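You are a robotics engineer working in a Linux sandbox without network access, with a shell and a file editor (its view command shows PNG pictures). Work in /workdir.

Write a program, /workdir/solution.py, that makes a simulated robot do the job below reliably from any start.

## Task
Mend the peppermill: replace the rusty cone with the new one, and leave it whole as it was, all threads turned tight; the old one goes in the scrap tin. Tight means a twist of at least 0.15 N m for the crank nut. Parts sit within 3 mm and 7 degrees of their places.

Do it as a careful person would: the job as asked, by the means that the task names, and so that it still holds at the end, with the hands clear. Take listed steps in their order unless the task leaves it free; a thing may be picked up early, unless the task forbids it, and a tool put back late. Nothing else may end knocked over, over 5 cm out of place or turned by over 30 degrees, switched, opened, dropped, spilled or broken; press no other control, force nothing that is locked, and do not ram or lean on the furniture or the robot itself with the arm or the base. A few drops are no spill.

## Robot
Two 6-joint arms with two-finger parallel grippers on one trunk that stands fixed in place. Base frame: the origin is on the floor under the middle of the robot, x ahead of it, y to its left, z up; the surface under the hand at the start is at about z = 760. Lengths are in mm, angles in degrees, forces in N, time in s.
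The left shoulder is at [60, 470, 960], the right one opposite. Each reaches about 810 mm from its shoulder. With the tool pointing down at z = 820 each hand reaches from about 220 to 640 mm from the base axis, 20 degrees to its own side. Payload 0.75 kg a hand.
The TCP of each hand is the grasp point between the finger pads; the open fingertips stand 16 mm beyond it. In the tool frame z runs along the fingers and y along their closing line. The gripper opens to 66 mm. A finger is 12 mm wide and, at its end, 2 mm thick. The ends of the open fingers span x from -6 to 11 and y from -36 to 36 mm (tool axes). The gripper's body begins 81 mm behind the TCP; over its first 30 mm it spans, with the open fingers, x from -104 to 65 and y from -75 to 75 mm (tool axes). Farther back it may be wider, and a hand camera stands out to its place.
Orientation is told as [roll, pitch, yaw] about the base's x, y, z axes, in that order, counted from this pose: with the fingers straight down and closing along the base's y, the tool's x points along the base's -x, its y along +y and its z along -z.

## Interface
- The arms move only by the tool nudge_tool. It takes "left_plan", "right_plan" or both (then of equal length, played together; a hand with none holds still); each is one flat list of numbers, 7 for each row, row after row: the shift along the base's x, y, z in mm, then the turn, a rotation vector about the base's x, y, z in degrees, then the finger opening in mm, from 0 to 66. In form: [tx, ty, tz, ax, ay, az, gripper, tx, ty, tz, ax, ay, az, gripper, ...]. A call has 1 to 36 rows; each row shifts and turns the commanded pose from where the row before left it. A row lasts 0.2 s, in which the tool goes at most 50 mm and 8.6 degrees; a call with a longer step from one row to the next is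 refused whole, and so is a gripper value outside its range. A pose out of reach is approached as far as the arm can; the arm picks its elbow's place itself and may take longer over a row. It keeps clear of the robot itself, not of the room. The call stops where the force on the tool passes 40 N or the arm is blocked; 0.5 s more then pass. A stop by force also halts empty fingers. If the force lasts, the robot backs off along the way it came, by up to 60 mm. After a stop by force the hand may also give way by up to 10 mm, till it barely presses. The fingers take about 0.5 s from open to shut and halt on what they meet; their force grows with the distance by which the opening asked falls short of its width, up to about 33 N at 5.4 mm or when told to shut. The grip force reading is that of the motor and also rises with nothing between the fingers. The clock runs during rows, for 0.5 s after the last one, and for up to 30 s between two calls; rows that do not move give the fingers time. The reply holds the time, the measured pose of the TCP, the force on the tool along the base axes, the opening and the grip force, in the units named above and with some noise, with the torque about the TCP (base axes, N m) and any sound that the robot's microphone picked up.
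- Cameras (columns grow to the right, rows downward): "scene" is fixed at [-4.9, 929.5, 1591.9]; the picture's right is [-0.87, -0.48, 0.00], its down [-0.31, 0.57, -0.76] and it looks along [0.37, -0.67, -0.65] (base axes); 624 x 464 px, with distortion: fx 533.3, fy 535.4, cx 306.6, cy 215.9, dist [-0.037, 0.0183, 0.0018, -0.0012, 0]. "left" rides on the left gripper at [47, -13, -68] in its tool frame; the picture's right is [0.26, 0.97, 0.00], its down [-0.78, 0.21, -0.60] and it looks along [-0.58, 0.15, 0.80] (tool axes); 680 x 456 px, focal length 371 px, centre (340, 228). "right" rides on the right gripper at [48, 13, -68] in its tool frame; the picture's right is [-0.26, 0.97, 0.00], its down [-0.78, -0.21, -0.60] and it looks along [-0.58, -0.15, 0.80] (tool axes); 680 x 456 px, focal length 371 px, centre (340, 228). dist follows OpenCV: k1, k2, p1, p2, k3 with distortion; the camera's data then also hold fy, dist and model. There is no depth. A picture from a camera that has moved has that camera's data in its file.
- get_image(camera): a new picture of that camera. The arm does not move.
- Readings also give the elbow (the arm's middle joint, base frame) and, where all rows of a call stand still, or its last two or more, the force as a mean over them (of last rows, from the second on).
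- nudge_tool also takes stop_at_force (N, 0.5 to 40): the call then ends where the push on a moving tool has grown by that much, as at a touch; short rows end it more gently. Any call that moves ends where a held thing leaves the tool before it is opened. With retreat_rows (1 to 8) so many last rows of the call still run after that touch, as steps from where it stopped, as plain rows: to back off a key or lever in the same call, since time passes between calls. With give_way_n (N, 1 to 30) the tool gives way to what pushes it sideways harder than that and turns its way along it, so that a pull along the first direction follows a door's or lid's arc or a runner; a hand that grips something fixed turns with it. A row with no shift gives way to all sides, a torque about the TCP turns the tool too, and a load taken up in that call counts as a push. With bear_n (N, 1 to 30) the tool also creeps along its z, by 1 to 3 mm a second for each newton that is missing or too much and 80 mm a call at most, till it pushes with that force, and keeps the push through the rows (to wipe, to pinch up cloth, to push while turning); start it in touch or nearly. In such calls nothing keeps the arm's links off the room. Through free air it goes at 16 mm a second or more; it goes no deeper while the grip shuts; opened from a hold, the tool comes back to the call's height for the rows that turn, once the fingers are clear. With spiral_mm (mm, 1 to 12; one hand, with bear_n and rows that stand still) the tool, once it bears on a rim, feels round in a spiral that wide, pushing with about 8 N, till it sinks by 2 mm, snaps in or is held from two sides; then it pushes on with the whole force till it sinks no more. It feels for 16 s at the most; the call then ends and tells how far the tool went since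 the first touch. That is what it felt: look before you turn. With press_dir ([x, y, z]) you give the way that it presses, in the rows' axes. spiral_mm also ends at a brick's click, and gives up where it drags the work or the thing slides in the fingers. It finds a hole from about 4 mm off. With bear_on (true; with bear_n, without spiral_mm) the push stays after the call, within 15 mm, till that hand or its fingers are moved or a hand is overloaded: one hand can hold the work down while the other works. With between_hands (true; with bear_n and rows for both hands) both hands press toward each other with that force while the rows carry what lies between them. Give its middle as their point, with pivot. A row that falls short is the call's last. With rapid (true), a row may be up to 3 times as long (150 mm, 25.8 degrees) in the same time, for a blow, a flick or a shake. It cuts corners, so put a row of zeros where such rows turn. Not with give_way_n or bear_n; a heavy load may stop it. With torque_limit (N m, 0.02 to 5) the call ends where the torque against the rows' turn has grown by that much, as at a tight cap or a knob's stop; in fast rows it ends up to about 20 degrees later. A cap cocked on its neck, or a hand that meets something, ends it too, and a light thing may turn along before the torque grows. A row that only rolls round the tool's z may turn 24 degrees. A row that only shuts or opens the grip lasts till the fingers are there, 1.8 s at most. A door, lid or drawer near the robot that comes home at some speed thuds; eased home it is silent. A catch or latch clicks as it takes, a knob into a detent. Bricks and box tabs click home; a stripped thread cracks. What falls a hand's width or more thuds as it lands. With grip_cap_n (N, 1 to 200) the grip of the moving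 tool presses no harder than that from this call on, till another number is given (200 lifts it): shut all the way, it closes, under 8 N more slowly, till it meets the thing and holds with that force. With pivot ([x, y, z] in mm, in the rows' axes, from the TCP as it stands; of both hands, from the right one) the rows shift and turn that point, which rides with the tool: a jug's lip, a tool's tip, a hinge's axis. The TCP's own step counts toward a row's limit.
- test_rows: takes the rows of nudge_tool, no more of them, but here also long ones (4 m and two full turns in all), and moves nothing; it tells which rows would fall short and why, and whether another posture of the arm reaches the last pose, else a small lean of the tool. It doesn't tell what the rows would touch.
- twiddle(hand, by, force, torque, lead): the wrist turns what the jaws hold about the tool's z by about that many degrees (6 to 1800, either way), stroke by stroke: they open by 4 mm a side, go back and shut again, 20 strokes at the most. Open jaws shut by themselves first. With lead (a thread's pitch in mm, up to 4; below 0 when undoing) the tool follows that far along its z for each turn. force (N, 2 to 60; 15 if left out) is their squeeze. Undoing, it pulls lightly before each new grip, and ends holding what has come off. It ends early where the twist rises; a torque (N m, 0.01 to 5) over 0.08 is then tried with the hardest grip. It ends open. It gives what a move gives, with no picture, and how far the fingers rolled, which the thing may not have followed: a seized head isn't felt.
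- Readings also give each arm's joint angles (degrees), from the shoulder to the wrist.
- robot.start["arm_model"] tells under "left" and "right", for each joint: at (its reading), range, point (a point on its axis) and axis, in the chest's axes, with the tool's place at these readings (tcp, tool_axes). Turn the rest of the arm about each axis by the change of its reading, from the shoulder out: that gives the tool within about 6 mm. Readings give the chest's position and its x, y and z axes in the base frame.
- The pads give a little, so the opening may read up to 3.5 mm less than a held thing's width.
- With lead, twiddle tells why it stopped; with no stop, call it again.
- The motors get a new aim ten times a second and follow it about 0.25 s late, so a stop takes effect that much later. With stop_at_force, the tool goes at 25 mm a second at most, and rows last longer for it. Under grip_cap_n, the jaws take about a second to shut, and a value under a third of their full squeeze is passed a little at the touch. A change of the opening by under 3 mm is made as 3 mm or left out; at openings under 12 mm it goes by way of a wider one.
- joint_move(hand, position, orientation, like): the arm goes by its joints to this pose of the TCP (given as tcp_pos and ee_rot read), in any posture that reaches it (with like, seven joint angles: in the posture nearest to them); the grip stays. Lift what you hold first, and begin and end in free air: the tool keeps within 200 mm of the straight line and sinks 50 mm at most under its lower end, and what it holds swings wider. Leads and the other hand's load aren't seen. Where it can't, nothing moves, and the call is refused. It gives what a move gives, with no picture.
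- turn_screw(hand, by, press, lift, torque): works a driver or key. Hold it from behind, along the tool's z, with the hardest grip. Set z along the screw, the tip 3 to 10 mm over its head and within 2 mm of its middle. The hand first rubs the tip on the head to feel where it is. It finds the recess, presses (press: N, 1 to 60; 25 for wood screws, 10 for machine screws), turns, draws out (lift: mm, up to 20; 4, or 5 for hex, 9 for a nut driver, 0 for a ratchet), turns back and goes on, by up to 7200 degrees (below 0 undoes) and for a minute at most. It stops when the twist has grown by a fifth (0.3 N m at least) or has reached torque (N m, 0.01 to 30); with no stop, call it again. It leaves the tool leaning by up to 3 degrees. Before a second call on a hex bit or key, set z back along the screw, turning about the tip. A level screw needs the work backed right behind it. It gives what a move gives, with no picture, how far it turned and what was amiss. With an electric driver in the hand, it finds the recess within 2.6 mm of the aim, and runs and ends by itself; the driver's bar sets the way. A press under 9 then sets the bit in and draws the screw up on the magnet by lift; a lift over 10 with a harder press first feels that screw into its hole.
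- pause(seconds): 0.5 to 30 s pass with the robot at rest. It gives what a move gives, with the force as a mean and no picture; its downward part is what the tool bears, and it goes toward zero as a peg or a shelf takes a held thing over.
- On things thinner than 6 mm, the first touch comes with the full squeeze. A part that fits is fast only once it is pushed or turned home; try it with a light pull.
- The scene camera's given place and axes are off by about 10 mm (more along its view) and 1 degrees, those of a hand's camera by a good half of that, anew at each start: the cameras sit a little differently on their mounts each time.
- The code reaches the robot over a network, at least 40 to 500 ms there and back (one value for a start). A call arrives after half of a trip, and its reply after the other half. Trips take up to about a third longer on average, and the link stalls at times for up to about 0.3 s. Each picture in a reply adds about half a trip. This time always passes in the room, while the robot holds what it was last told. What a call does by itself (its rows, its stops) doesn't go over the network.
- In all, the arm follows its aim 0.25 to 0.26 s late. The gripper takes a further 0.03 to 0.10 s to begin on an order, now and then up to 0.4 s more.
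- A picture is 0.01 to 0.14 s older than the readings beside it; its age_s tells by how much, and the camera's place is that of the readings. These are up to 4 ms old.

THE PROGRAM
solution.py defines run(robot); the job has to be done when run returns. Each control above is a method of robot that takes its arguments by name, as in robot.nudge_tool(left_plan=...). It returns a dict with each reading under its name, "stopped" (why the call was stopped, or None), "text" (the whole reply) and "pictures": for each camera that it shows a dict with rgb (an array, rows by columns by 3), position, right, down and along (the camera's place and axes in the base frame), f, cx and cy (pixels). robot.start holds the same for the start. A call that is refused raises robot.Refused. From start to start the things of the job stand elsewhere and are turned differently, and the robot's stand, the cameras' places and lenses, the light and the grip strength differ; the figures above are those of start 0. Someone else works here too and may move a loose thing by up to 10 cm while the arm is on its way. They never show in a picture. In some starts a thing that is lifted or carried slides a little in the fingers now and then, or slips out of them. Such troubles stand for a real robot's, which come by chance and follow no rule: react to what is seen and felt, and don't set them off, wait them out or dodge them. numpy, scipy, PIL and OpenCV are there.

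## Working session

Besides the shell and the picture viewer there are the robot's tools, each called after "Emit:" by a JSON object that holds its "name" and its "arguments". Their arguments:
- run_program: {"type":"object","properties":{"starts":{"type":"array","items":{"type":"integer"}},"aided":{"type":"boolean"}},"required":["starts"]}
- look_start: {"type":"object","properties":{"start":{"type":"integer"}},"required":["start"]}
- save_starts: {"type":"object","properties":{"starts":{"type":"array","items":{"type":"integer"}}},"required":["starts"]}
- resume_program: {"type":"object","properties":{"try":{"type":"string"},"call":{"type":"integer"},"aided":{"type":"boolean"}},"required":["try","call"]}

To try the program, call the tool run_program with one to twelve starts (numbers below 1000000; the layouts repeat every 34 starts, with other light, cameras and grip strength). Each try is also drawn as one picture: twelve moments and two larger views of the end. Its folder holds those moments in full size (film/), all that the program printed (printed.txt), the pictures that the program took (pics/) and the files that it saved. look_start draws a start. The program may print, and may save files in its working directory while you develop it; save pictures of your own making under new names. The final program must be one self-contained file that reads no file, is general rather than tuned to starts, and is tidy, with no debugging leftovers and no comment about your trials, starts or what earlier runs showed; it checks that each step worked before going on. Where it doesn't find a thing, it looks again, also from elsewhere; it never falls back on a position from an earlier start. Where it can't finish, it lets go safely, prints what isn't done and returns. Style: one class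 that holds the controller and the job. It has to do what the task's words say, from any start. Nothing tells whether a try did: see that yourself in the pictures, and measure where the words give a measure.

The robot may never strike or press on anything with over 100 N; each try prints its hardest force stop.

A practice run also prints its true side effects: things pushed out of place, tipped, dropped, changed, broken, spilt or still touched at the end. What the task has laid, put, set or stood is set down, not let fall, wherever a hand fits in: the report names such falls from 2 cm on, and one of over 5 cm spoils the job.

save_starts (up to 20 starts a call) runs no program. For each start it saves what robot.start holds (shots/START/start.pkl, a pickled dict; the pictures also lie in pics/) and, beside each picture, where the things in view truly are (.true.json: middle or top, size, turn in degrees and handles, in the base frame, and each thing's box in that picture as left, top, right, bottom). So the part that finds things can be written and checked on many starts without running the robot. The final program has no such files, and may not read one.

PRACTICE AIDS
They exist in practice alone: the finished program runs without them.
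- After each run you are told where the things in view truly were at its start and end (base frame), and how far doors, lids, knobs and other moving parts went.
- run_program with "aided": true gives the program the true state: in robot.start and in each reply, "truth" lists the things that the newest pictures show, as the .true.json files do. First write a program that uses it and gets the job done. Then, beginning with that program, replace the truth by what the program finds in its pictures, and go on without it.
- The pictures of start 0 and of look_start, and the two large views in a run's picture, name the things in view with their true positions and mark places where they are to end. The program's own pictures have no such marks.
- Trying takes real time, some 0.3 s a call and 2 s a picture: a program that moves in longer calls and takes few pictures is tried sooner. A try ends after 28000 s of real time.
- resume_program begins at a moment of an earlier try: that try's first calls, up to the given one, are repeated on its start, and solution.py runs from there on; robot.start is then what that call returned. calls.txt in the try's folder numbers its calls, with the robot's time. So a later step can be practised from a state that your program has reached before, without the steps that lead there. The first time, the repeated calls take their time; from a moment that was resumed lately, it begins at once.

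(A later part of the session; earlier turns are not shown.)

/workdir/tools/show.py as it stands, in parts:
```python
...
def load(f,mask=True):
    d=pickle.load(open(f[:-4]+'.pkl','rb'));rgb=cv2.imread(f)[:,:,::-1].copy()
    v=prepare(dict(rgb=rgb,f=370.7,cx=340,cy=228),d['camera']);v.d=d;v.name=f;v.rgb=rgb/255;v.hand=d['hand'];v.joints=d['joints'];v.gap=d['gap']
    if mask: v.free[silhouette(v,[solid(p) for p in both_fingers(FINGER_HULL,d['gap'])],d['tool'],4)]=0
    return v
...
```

View /workdir/v/a.png

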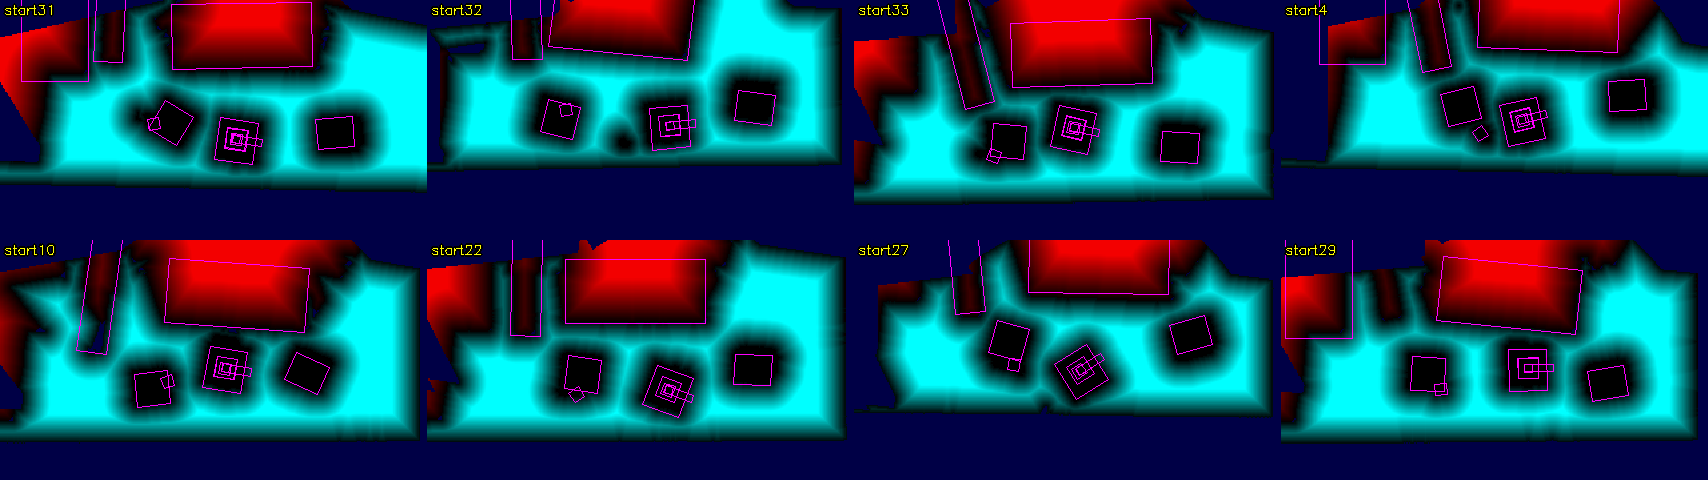

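Emit:
{"name": "run_program", "arguments": {"starts": [66,61,62,63,35,36,39,40], "aided": true}}

```text
start 66: the program ran to its end; ended at 972 s after 534 calls; force stops 0; side effects: none; picture: runs/039_start66/film.png
truly, at the start (base frame, mm): peppermill middle [437.0, 92.0, 851.0], turned -85.0 degrees; new cone middle [488.0, 405.0, 789.0], turned 10.0 degrees; brass hopper middle [443.0, 93.0, 868.0], turned -85.0 degrees; hopper lid middle [443.0, 93.0, 906.0], turned -85.0 degrees; mill crank middle [446.0, 59.0, 938.0], turned -85.0 degrees; crank nut middle [443.0, 93.0, 940.0], turned -85.0 degrees; scrap top [496.0, -163.0, 764.0], turned -97.0 degrees; scrap tin middle [496.0, -163.0, 772.0], turned -97.0 degrees; spares board middle [462.0, 420.0, 771.0], turned -104.0 degrees
truly, at the end (base frame, mm): peppermill middle [434.0, 95.0, 851.0], turned -83.0 degrees; new cone middle [488.0, 405.0, 789.0], turned 10.0 degrees; brass hopper middle [352.0, 396.0, 790.0], turned -53.0 degrees; hopper lid middle [512.0, 250.0, 774.0], turned 25.0 degrees; mill crank middle [383.0, 300.0, 777.0], turned 18.0 degrees; crank nut middle [380.0, 220.0, 770.0], turned -154.0 degrees; rusty cone middle [381.0, -204.0, 774.0], turned -57.0 degrees; scrap top [496.0, -163.0, 764.0], turned -97.0 degrees; scrap tin middle [496.0, -163.0, 772.0], turned -97.0 degrees; spares board middle [462.0, 420.0, 771.0], turned -104.0 degrees
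Setback: injected drop.
Setback: the hand cannot reach into the tin.
Setback: the hand cannot reach into the tin.
Setback: injected drop.
Setback: a pose was out of reach.
Setback: a pose was out of reach.
Setback: a pose was out of reach.
Setback: a pose was out of reach.
Setback: a pose was out of reach.
Setback: a pose was out of reach.
Setback: a pose was out of reach.
Setback: a pose was out of reach.
Setback: a pose was out of reach.
Setback: a pose was out of reach.
Setback: a pose was out of reach.
Setback: a pose was out of reach.
Setback: a pose was out of reach.
Setback: a pose was out of reach.
Setback: a pose was out of reach.
Setback: a pose was out of reach.
Setback: a pose was out of reach.
While withdrawing: a pose was out of reach.
While withdrawing: a pose was out of reach.
While withdrawing: a pose was out of reach.
Not done: the old cone is not in the tin; the new cone is not in its place; the hopper is not in its place; the lid is not in its place; the crank is not in its place; the nut is not in its place; the nut is not tightened.

start 61: the program ran to its end; ended at 1692 s after 829 calls; force stops 1, the hardest at 48 N; side effects: none; picture: runs/039_start61/film.png
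truly, at the start (base frame, mm): peppermill middle [424.0, 137.0, 851.0], turned -58.0 degrees; new cone middle [446.0, 341.0, 784.0], turned 82.0 degrees; brass hopper middle [429.0, 141.0, 868.0], turned -58.0 degrees; hopper lid middle [429.0, 141.0, 906.0], turned -58.0 degrees; mill crank middle [447.0, 112.0, 938.0], turned -58.0 degrees; crank nut middle [429.0, 141.0, 940.0], turned -58.0 degrees; scrap top [534.0, -190.0, 764.0], turned -74.0 degrees; spares board middle [516.0, 356.0, 771.0], turned -106.0 degrees; scrap tin middle [534.0, -190.0, 772.0], turned -74.0 degrees
truly, at the end (base frame, mm): peppermill middle [420.0, 142.0, 851.0], turned -56.0 degrees; new cone middle [426.0, 145.0, 863.0], turned 71.0 degrees; brass hopper middle [426.0, 145.0, 868.0], turned -56.0 degrees; hopper lid middle [461.0, 288.0, 777.0], turned -81.0 degrees; mill crank middle [619.0, 137.0, 767.0], turned -117.0 degrees; crank nut middle [369.0, 261.0, 770.0], turned -144.0 degrees; rusty cone middle [537.0, -188.0, 783.0], turned -82.0 degrees; scrap top [535.0, -190.0, 764.0], turned -74.0 degrees; spares board middle [517.0, 356.0, 771.0], turned -106.0 degrees; scrap tin middle [535.0, -190.0, 772.0], turned -74.0 degrees
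truly, parts that move: nutcracker lever turns from 0 (shut) to 100 (open) degrees: 100 at the start, 100 to 100 on the way, 100 at the end; coffee mill crank turns from 0 (shut) to 360 (open) degrees: 0 at the start, 0 to 0 on the way, 0 at the end
Setback: injected drop.
Setback: injected drop.
Setback: injected drop.
Setback: the fingers met something on their way to the crank.
Setback: the fingers met something on their way to the crank.
Setback: a pose was out of reach.
Setback: the fingers met something on their way to the crank.
Setback: a pose was out of reach.
Setback: the fingers met something on their way to the crank.
Setback: the fingers met something on their way to the crank.
Setback: the fingers met something on their way to the crank.
Setback: the fingers met something on their way to the crank.
Setback: the fingers met something on their way to the crank.
Setback: the fingers met something on their way to the crank.
Setback: injected drop.
Setback: the fingers met something on their way to the crank.
Setback: the fingers met something on their way to the crank.
Setback: stopped in row 3 (left hand): the force on the tool passed its limit at 48 N (the readings are from after the stop); the commanded pose is now the measured one.
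Setback: the fingers met something on their way to the crank.
Setback: the fingers met something on their way to the crank.
Setback: the hand cannot get at the crank.
Not done: the crank is not in its place; the nut is not in its place; the nut is not tightened.

start 62: the program ran to its end; ended at 1479 s after 847 calls; force stops 0; side effects: sm cone was dropped, not set down; sm hopper was dropped, not set down; sm worn was dropped, not set down; picture: runs/039_start62/film.png
truly, at the start (base frame, mm): peppermill middle [333.0, 54.0, 851.0], turned -79.0 degrees; new cone middle [372.0, 345.0, 789.0], turned 80.0 degrees; brass hopper middle [339.0, 55.0, 868.0], turned -79.0 degrees; hopper lid middle [339.0, 55.0, 906.0], turned -79.0 degrees; mill crank middle [345.0, 22.0, 938.0], turned -79.0 degrees; crank nut middle [339.0, 55.0, 940.0], turned -79.0 degrees; scrap top [363.0, -154.0, 764.0], turned -97.0 degrees; scrap tin middle [363.0, -154.0, 772.0], turned -97.0 degrees; spares board middle [389.0, 318.0, 771.0], turned -66.0 degrees; peppermill leaflet middle [628.0, 202.0, 893.0], turned -79.0 degrees
truly, at the end (base frame, mm): peppermill middle [331.0, 56.0, 851.0], turned -82.0 degrees; brass hopper middle [337.0, 57.0, 868.0], turned -162.0 degrees; hopper lid middle [337.0, 57.0, 906.0], turned -165.0 degrees; mill crank middle [340.0, 24.0, 938.0], turned -86.0 degrees; crank nut middle [337.0, 57.0, 940.0], turned 158.0 degrees; rusty cone middle [366.0, -153.0, 783.0], turned -113.0 degrees; scrap top [363.0, -154.0, 764.0], turned -97.0 degrees; spares board middle [389.0, 318.0, 771.0], turned -66.0 degrees; scrap tin middle [363.0, -154.0, 772.0], turned -97.0 degrees; peppermill leaflet middle [628.0,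 202.0, 893.0], turned -79.0 degrees
Setback: injected drop.
Setback: injected drop.
Setback: injected drop.
The peppermill is mended.

start 63: the program ran to its end; ended at 1836 s after 895 calls; force stops 0; side effects: none; picture: runs/039_start63/film.png
truly, at the start (base frame, mm): peppermill middle [429.0, 79.0, 851.0], turned -89.0 degrees; new cone middle [371.0, 341.0, 789.0], turned 6.0 degrees; brass hopper middle [435.0, 79.0, 868.0], turned -89.0 degrees; hopper lid middle [435.0, 79.0, 906.0], turned -89.0 degrees; mill crank middle [436.0, 46.0, 938.0], turned -89.0 degrees; crank nut middle [435.0, 79.0, 940.0], turned -89.0 degrees; scrap top [390.0, -159.0, 764.0], turned -81.0 degrees; scrap tin middle [390.0, -159.0, 772.0], turned -81.0 degrees; spares board middle [417.0, 379.0, 771.0], turned -93.0 degrees; peppermill leaflet middle [654.0, 136.0, 893.0], turned -96.0 degrees
truly, at the end (base frame, mm): peppermill middle [428.0, 83.0, 851.0], turned -91.0 degrees; brass hopper middle [435.0, 82.0, 868.0], turned -93.0 degrees; hopper lid middle [435.0, 82.0, 906.0], turned -94.0 degrees; mill crank middle [431.0, 49.0, 938.0], turned -95.0 degrees; crank nut middle [434.0, 82.0, 940.0], turned 160.0 degrees; rusty cone middle [393.0, -158.0, 783.0], turned -131.0 degrees; scrap top [390.0, -159.0, 764.0], turned -81.0 degrees; spares board middle [417.0, 379.0, 771.0], turned -93.0 degrees; scrap tin middle [390.0, -159.0, 772.0], turned -81.0 degrees
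Setback: injected drop.
Setback: the new cone is not on its seat.
Setback: injected drop.
Setback: stopped in row 5 (left hand): the held thing left the tool; the commanded pose is now the measured one.
Setback: injected drop.
The peppermill is mended.

start 35: the program ran to its end; ended at 1446 s after 761 calls; force stops 0; side effects: crisper was pushed out of place; picture: runs/039_start35/film.png
truly, at the start (base frame, mm): peppermill middle [404.0, 128.0, 851.0], turned -84.0 degrees; new cone middle [467.0, 307.0, 789.0], turned 153.0 degrees; brass hopper middle [410.0, 128.0, 868.0], turned -84.0 degrees; hopper lid middle [410.0, 128.0, 906.0], turned -84.0 degrees; mill crank middle [413.0, 95.0, 938.0], turned -84.0 degrees; crank nut middle [410.0, 128.0, 940.0], turned -84.0 degrees; scrap top [465.0, -164.0, 764.0], turned -102.0 degrees; scrap tin middle [465.0, -164.0, 772.0], turned -102.0 degrees; spares board middle [445.0, 308.0, 771.0], turned -115.0 degrees
truly, at the end (base frame, mm): peppermill middle [407.0, 132.0, 851.0], turned -87.0 degrees; brass hopper middle [413.0, 132.0, 868.0], turned -127.0 degrees; hopper lid middle [413.0, 133.0, 906.0], turned -87.0 degrees; mill crank middle [413.0, 99.0, 938.0], turned -90.0 degrees; crank nut middle [413.0, 133.0, 940.0], turned 114.0 degrees; spares board middle [443.0, 308.0, 771.0], turned -115.0 degrees; scrap tin middle [465.0, -164.0, 772.0], turned -102.0 degrees
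truly, parts that move: nutcracker lever turns from 0 (shut) to 100 (open) degrees: 100 at the start, 100 to 100 on the way, 100 at the end
Setback: injected drop.
Setback: injected drop.
The peppermill is mended.

start 36: the program ran to its end; ended at 2352 s after 1094 calls; force stops 0; side effects: sm hopper on the floor; sm hopper was dropped, not set down; picture: runs/039_start36/film.png
truly, at the start (base frame, mm): peppermill middle [469.0, 76.0, 851.0], turned -99.0 degrees; new cone middle [538.0, 358.0, 789.0], turned -33.0 degrees; brass hopper middle [475.0, 75.0, 868.0], turned -99.0 degrees; hopper lid middle [475.0, 75.0, 906.0], turned -99.0 degrees; mill crank middle [469.0, 42.0, 938.0], turned -99.0 degrees; crank nut middle [475.0, 75.0, 940.0], turned -99.0 degrees; scrap top [507.0, -222.0, 764.0], turned -91.0 degrees; spares board middle [518.0, 311.0, 771.0], turned -72.0 degrees; scrap tin middle [507.0, -222.0, 772.0], turned -91.0 degrees
truly, at the end (base frame, mm): peppermill middle [466.0, 81.0, 851.0], turned -98.0 degrees; new cone middle [472.0, 81.0, 863.0], turned -65.0 degrees; brass hopper middle [122.0, 707.0, 30.0], turned 170.0 degrees; hopper lid middle [366.0, 402.0, 774.0], turned -69.0 degrees; mill crank middle [399.0, 269.0, 770.0], turned 16.0 degrees; crank nut middle [403.0, 224.0, 770.0], turned 122.0 degrees; rusty cone middle [514.0, -219.0, 783.0], turned 159.0 degrees; scrap top [507.0, -222.0, 764.0], turned -91.0 degrees; spares board middle [518.0, 311.0, 771.0], turned -72.0 degrees; scrap tin middle [507.0, -222.0, 772.0], turned -91.0 degrees; peppermill leaflet middle [760.0, 59.0, 893.0], turned -87.0 degrees
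truly, parts that move: nutcracker lever turns from 0 (shut) to 100 (open) degrees: 100 at the start, 100 to 100 on the way, 100 at the end
Setback: injected drop.
Setback: the old cone is not where it was.
Setback: the mill is not where it was.
Setback: injected drop.
Setback: injected drop.
Setback: injected drop.
Setback: the hopper was not found.
Setback: the hopper was not found.
Setback: the hopper was not found.
Setback: the hopper was not found.
Setback: the hopper was not found.
Setback: the hopper was not found.
Setback: the hopper was not found.
Setback: the hopper was not found.
Setback: the hopper was not found.
Setback: the hopper was not found.
EXC

start 39: the program ran to its end; ended at 1832 s after 925 calls; force stops 0; side effects: none; picture: runs/039_start39/film.png
truly, at the start (base frame, mm): peppermill middle [389.0, 73.0, 851.0], turned -91.0 degrees; new cone middle [366.0, 365.0, 774.0], turned -82.0 degrees; brass hopper middle [395.0, 73.0, 868.0], turned -91.0 degrees; hopper lid middle [395.0, 73.0, 906.0], turned -91.0 degrees; mill crank middle [395.0, 39.0, 938.0], turned -91.0 degrees; crank nut middle [395.0, 73.0, 940.0], turned -91.0 degrees; scrap top [465.0, -162.0, 764.0], turned -102.0 degrees; scrap tin middle [465.0, -162.0, 772.0], turned -102.0 degrees; spares board middle [458.0, 362.0, 771.0], turned -80.0 degrees; peppermill leaflet middle [712.0, 140.0, 893.0], turned -87.0 degrees
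truly, at the end (base frame, mm): peppermill middle [393.0, 77.0, 851.0], turned -100.0 degrees; brass hopper middle [400.0, 75.0, 868.0], turned -15.0 degrees; hopper lid middle [400.0, 76.0, 906.0], turned 166.0 degrees; mill crank middle [391.0, 44.0, 938.0], turned -104.0 degrees; crank nut middle [399.0, 76.0, 940.0], turned 60.0 degrees; rusty cone middle [471.0, -161.0, 783.0], turned -143.0 degrees; scrap top [445.0, -158.0, 764.0], turned -104.0 degrees; spares board middle [458.0, 362.0, 771.0], turned -80.0 degrees; scrap tin middle [445.0, -158.0, 772.0], turned -104.0 degrees
truly, parts that move: nutcracker lever turns from 0 (shut) to 100 (open) degrees: 100 at the start, 100 to 100 on the way, 100 at the end
Setback: injected drop.
Setback: injected drop.
Setback: injected drop.
Setback: injected drop.
Setback: stopped in row 5 (left hand): the held thing left the tool; the commanded pose is now the measured one.
Setback: the nut is not where it was.
The peppermill is mended.

start 40: the program ran to its end; ended at 2341 s after 999 calls; force stops 0; side effects: none; picture: runs/039_start40/film.png
truly, at the start (base frame, mm): peppermill middle [331.0, 85.0, 851.0], turned -96.0 degrees; new cone middle [305.0, 269.0, 774.0], turned 41.0 degrees; brass hopper middle [337.0, 84.0, 868.0], turned -96.0 degrees; hopper lid middle [337.0, 84.0, 906.0], turned -96.0 degrees; mill crank middle [334.0, 51.0, 938.0], turned -96.0 degrees; crank nut middle [337.0, 84.0, 940.0], turned -96.0 degrees; scrap top [395.0, -211.0, 764.0], turned -101.0 degrees; spares board middle [398.0, 279.0, 771.0], turned -93.0 degrees; scrap tin middle [395.0, -211.0, 772.0], turned -101.0 degrees; peppermill leaflet middle [664.0, 57.0, 893.0], turned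 -93.0 degrees
truly, at the end (base frame, mm): peppermill middle [329.0, 89.0, 851.0], turned -95.0 degrees; new cone middle [334.0, 88.0, 863.0], turned 177.0 degrees; hopper lid middle [498.0, 188.0, 774.0], turned -75.0 degrees; mill crank middle [334.0, 408.0, 777.0], turned -58.0 degrees; rusty cone middle [398.0, -210.0, 783.0], turned -136.0 degrees; scrap top [395.0, -211.0, 764.0], turned -101.0 degrees; spares board middle [398.0, 279.0, 771.0], turned -93.0 degrees; scrap tin middle [395.0, -211.0, 772.0], turned -101.0 degrees
truly, parts that move: nutcracker lever turns from 0 (shut) to 100 (open) degrees: 100 at the start, 100 to 100 on the way, 100 at the end
Setback: injected drop.
Setback: injected drop.
Setback: injected drop.
Setback: the hopper was not found.
Setback: the hopper was not found.
Setback: the hopper was not found.
Setback: the hopper was not found.
Setback: the hopper was not found.
Setback: the hopper was not found.
Setback: the hopper was not found.
Setback: the hopper was not found.
Setback: the hopper is not where it was.
EXC
```

```bash
cd /workdir; L=$(grep -n "cannot reach into" runs/039_start66/log.txt | head -1 | cut -d: -f1); sed -n "$((L-14)),$((L+42))p" runs/039_start66/log.txt | grep -v "saved\|closed\| mill " | cut -c1-260
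```

```text
#317 hover old cone 0.37 [360.1 -14.1 760. ] yaw -88 tilt 0
#325 grip old cone 0.47 [-0.6 -1.2  1.4  0.3  0.3  0.3]
#326 INJECTED DROP old cone at [  11.5 -218.2   43.4]
#329 TROUBLE injected drop
#342 tin  0.54 [ 510.2 -152.7  751.6] yaw 85 tilt 1
#347 examine old cone 0.20 [ 497.5 -114.6  788. ] yaw -107 tilt 115
#357 examine old cone 0.36 [ 398.9 -186.7  775.4] yaw -138 tilt 104
#360 hover old cone 0.27 [ 400. -187.  777.] yaw -138 tilt 104
#374 grip old cone 0.34 [ 0.7  1.9  2.6 -2.1  1.5  0.8]
#374 TROUBLE the hand cannot reach into the tin
#377 grip old cone 0.38 [ 0.2 -0.2  0.5 -0.1  0.3  0.3]
#381 down old cone 3.18 err [ 0.7 -0.6  3.2  0.1 -0.1 -0.1] F [-5.2, -5.5, 14.3] gap 33.3
#395 tin  0.52 [ 510.5 -152.9  751.7] yaw 84 tilt 2
#400 examine old cone 0.35 [ 371.4 -193.6  776. ] yaw 94 tilt 107
#403 hover old cone 0.35 [ 371.6 -192.3  779.3] yaw 94 tilt 107
#414 grip old cone 0.39 [ 0.3  0.3  0.3  0.2  0.1 -0.4]
#414 TROUBLE the hand cannot reach into the tin
#415 INJECTED DROP old cone at [ -80.8 -299.9   54.8]
#418 TROUBLE injected drop
  #423 nudge_tool ['right hand out of reach, approached as far as the arm can: row 6 (row 6: joint 5 at its end (1 is at the shoulder); short by 34.0 mm and 1.0 degrees)']
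  #425 nudge_tool ['right hand out of reach, approached as far as the arm can: row 1 (row 1: joint 5 at its end (1 is at the shoulder); short by 13.0 mm and 1.0 degrees)']
#426 TROUBLE a pose was out of reach
  #429 nudge_tool ['right hand out of reach, approached as far as the arm can: row 1 (row 1: joint 5 at its end (1 is at the shoulder); short by 13.0 mm and 1.0 degrees)']
  #431 nudge_tool ['right hand out of reach, approached as far as the arm can: row 1 (row 1: joint 5 at its end (1 is at the shoulder); short by 13.0 mm and 1.0 degrees)']
#432 TROUBLE a pose was out of reach
  #435 nudge_tool ['right hand out of reach, approached as far as the arm can: row 1 (row 1: joint 5 at its end (1 is at the shoulder); short by 13.0 mm and 1.0 degrees)']
  #437 nudge_tool ['right hand out of reach, approached as far as the arm can: row 1 (row 1: joint 5 at its end (1 is at the shoulder); short by 13.0 mm and 1.0 degrees)']
#438 TROUBLE a pose was out of reach
  #441 nudge_tool ['right hand out of reach, approached as far as the arm can: row 1 (row 1: joint 5 at its end (1 is at the shoulder); short by 13.0 mm and 1.0 degrees)']
  #443 nudge_tool ['right hand out of reach, approached as far as the arm can: row 1 (row 1: joint 5 at its end (1 is at the shoulder); short by 13.0 mm and 1.0 degrees)']
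#444 TROUBLE a pose was out of reach
  #447 nudge_tool ['right hand out of reach, approached as far as the arm can: row 1 (row 1: joint 5 at its end (1 is at the shoulder); short by 12.0 mm and 1.0 degrees)']
  #449 nudge_tool ['right hand out of reach, approached as far as the arm can: row 1 (row 1: joint 5 at its end (1 is at the shoulder); short by 13.0 mm and 1.0 degrees)']
#450 TROUBLE a pose was out of reach
  #453 nudge_tool ['right hand out of reach, approached as far as the arm can: row 1 (row 1: joint 5 at its end (1 is at the shoulder); short by 13.0 mm and 1.0 degrees)']
  #455 nudge_tool ['right hand out of reach, approached as far as the arm can: row 1 (row 1: joint 5 at its end (1 is at the shoulder); short by 12.0 mm and 1.0 degrees)']
#456 TROUBLE a pose was out of reach
  #459 nudge_tool ['right hand out of reach, approached as far as the arm can: row 1 (row 1: joint 5 at its end (1 is at the shoulder); short by 11.0 mm and 1.0 degrees)']
  #461 nudge_tool ['right hand out of reach, approached as far as the arm can: row 1 (row 1: joint 5 at its end (1 is at the shoulder); short by 12.0 mm and 1.0 degrees)']
#462 TROUBLE a pose was out of reach
```

```bash
cd /workdir; grep -n "examine\|INJECTED\|TROUBLE\|down\|heard" runs/039_start35/log.txt | cut -c1-130; cat > /tmp/x.py <<'E'
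import pickle,numpy as np
C=pickle.load(open('/workdir/runs/039_start35/calls.pkl','rb'));last=None
for n,k,a,r in C:
    for t in r.get('truth',[]):
        if 'crisper' in t['name']:
            c=np.round(t['centre'])
            if last is None or abs(c-last).max()>3: print(n,t['name'],c,t.get('size'),t.get('yaw'),r.get('left_tcp_pos'))
            last=c
E
python3 /tmp/x.py
```

```text
2:#50 examine new cone 0.36 [469.4 298.1 768.1] yaw 7 tilt 2
49:#205 down nut 0.00 err [ 1.2 -1.1 -0.2 -0.1 -0.3 -0.2] F [0.6, 0.1, 6.1] gap 21.4
56:#232 down crank 0.00 err [-0.3 -0.7 -0.3  0.   0.1 -0.4] F [-1.5, 0.4, 5.3] gap 19.1
63:#254 down lid 0.00 err [ 1.8  0.5  0.5 -0.  -0.2  0. ] F [-0.9, 1.0, 10.4] gap 18.6
70:#274 down hopper 0.00 err [-0.6  1.3  0.1  0.2  0.1  0.2] F [-2.2, 0.0, 3.0] gap 58.2
77:#296 down old cone 0.00 err [ 1.7 -0.5  1.4 -0.2 -0.3 -0.1] F [1.7, -1.4, 10.1] gap 18.2
80:#310 examine old cone 0.44 [294.9 -15.1 760. ] yaw -92 tilt 1
85:#327 down old cone 3.52 err [ 2.2  1.8  3.5  0.4 -0.7  0.2] F [-5.5, -4.7, 9.8] gap 18.2
86:#335 examine old cone 0.39 [ 465.4 -172.8  764.3] yaw 2 tilt 1
89:#346 examine new cone 0.35 [469.8 298.  767.9] yaw 7 tilt 2
101:#379 examine hopper 0.61 [452.4 453.2 758. ] yaw -86 tilt 0
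113:#407 examine lid 0.52 [342.2 436.2 758.1] yaw -45 tilt 0
125:#439 examine crank 0.48 [293.8 315.2 757.2] yaw 16 tilt 1
129:#451 INJECTED DROP crank at [-51.8  83.7 209.3]
130:  #452 nudge_tool ['heard: thud, thud']
131:#454 TROUBLE injected drop
135:#465 examine crank 0.30 [424.6 187.5 772.7] yaw -173 tilt 62
136:#475 examine crank 0.46 [541.6 348.2 767.2] yaw 35 tilt 91
141:#499 down crank -2.93 err [ 1.7  0.7 -2.9 -0.3 -0.4  0.2] F [-9.2, -0.1, 11.9] gap 20.2
143:#507 examine crank 0.53 [616.5 397.7 756.9] yaw 165 tilt 0
159:#549 examine nut 0.68 [325.2 242.3 757.9] yaw -79 tilt 1
163:#561 INJECTED DROP nut at [ -0.9  -1.1 223.8]
164:#564 TROUBLE injected drop
270 crisper box [775. 656. 846.] [200.0, 400.0, 170.0] -90.0 [448.7, 463.5, 842.7]
491 crisper box [780. 660. 846.] [200.0, 400.0, 170.0] -91.0 [538.4, 416.2, 805.2]
504 crisper box [826. 670. 846.] [200.0, 400.0, 170.0] -86.0 [553.1, 434.8, 885.7]
```

```bash
cd /workdir && ls && wc -l src/*.py && cat build.sh && cat src/a_geometry.py
```

```text
__pycache__
build.sh
core.py
pics
runs
shots
solution.py
src
src_bak_032
src_bak_037
start0
tools
v
  113 src/a_geometry.py
  279 src/b_shapes.py
  142 src/c_models.py
  505 src/d_job.py
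   63 src/dev.py
  676 src/e_job.py
    2 src/exp.py
    9 src/exp2.py
   22 src/exp_drop.py
   10 src/exp_hand.py
    3 src/exp_id.py
 1824 total
#!/bin/bash
# build.sh [exp-file] [state.pkl]: dev build;  build.sh final: final build
cd /workdir
cat src/[a-e]_*.py > core.py
if [ "$1" = final ]; then cp core.py solution.py; else
  cat core.py src/dev.py src/${1:-exp}.py > solution.py
  if [ -n "$2" ]; then echo "STATE = '$(base64 -w0 $2)'" >> solution.py; fi
fi
python3 -m py_compile solution.py
"""Mends the peppermill: takes it apart, swaps the rusty cone for the new one, and rebuilds it."""

from itertools import islice, product
from operator import itemgetter
from types import SimpleNamespace

import cv2
import numpy as np
from numpy.linalg import inv, norm
from scipy import ndimage
from scipy.optimize import least_squares
from scipy.spatial import ConvexHull
from scipy.spatial.transform import Rotation


# Poses are 4 x 4 matrices; lengths are in mm and angles in degrees.

DOWN = np.diag([-1.0, 1.0, -1.0])
JOINTS = [0, 1, 3, 4, 5, 6]


def turn(vector):
    return cv2.Rodrigues(np.radians(np.asarray(vector, float)))[0]


def angles(rotation):
    return Rotation.from_matrix(rotation).as_rotvec(degrees=True)


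def pose(position=(0, 0, 0), rotation=np.eye(3)):
    matrix = np.eye(4)
    matrix[:3, :3], matrix[:3, 3] = rotation, position
    return matrix


def upright(position, yaw=0.0):
    return pose(position, turn([0, 0, yaw]))


def pointing(position, yaw, lean=0.0):
    """The pose of a hand that faces along yaw, its fingers leaning forward from straight down."""
    return pose(position, turn([0, 0, yaw]) @ turn([0, -lean, 0]) @ DOWN)


def told_pose(position, orientation):
    """The pose that the robot tells as a position with roll, pitch and yaw."""
    return pose(position, Rotation.from_euler("xyz", orientation, degrees=True).as_matrix() @ DOWN)


def raised(place, height):
    return pose((0, 0, height)) @ place


def shifted(place, step):
    return place @ pose(step[:3], turn(step[3:]))


def carry(matrix, points):
    return np.asarray(points, float) @ matrix[:3, :3].T + matrix[:3, 3]


def difference(to, start):
    """The shift and the turn, in the outer frame's axes, that lead from one pose to another."""
    return np.append(to[:3, 3] - start[:3, 3], angles(to[:3, :3] @ start[:3, :3].T))


def advanced(place, step):
    return pose(place[:3, 3] + step[:3], turn(step[3:]) @ place[:3, :3])


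def bearing(vector):
    return np.degrees(np.arctan2(vector[1], vector[0]))


def heading(yaw):
    return turn([0, 0, yaw])[:, 0]


def wrapped(angle, period=360):
    return (angle + period / 2) % period - period / 2


def slant(place):
    return np.degrees(np.arccos(np.clip(place[2, 2], -1, 1)))


def rigid(axes):
    return Rotation.from_matrix(np.transpose(axes)).as_matrix()


def kinematics(arm, joints):
    """The tool's pose at these joint angles, and its Jacobian."""
    frame, axes, points = np.eye(4), [], []
    for axis, point, change in zip(arm.axes, arm.points, joints - arm.rest):
        axes.append(frame[:3, :3] @ axis)
        points.append(carry(frame, point))
        rotation = turn(axis * change)
        frame = frame @ pose(point - rotation @ point, rotation)
    tool = frame @ arm.tool
    return tool, np.vstack([np.radians(np.cross(axes, tool[:3, 3] - np.array(points))).T, np.transpose(axes)])


def solve_joints(arm, target, joints):
    for _ in range(30):
        tool, jacobian = kinematics(arm, joints)
        error = difference(target, tool)
        if np.abs(error).max() < 0.005:
            break
        step = np.linalg.solve(jacobian.T @ jacobian + 1e-4 * np.eye(6), jacobian.T @ error)
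        joints = joints + step * min(1, 15 / np.abs(step).max())
    return joints
```

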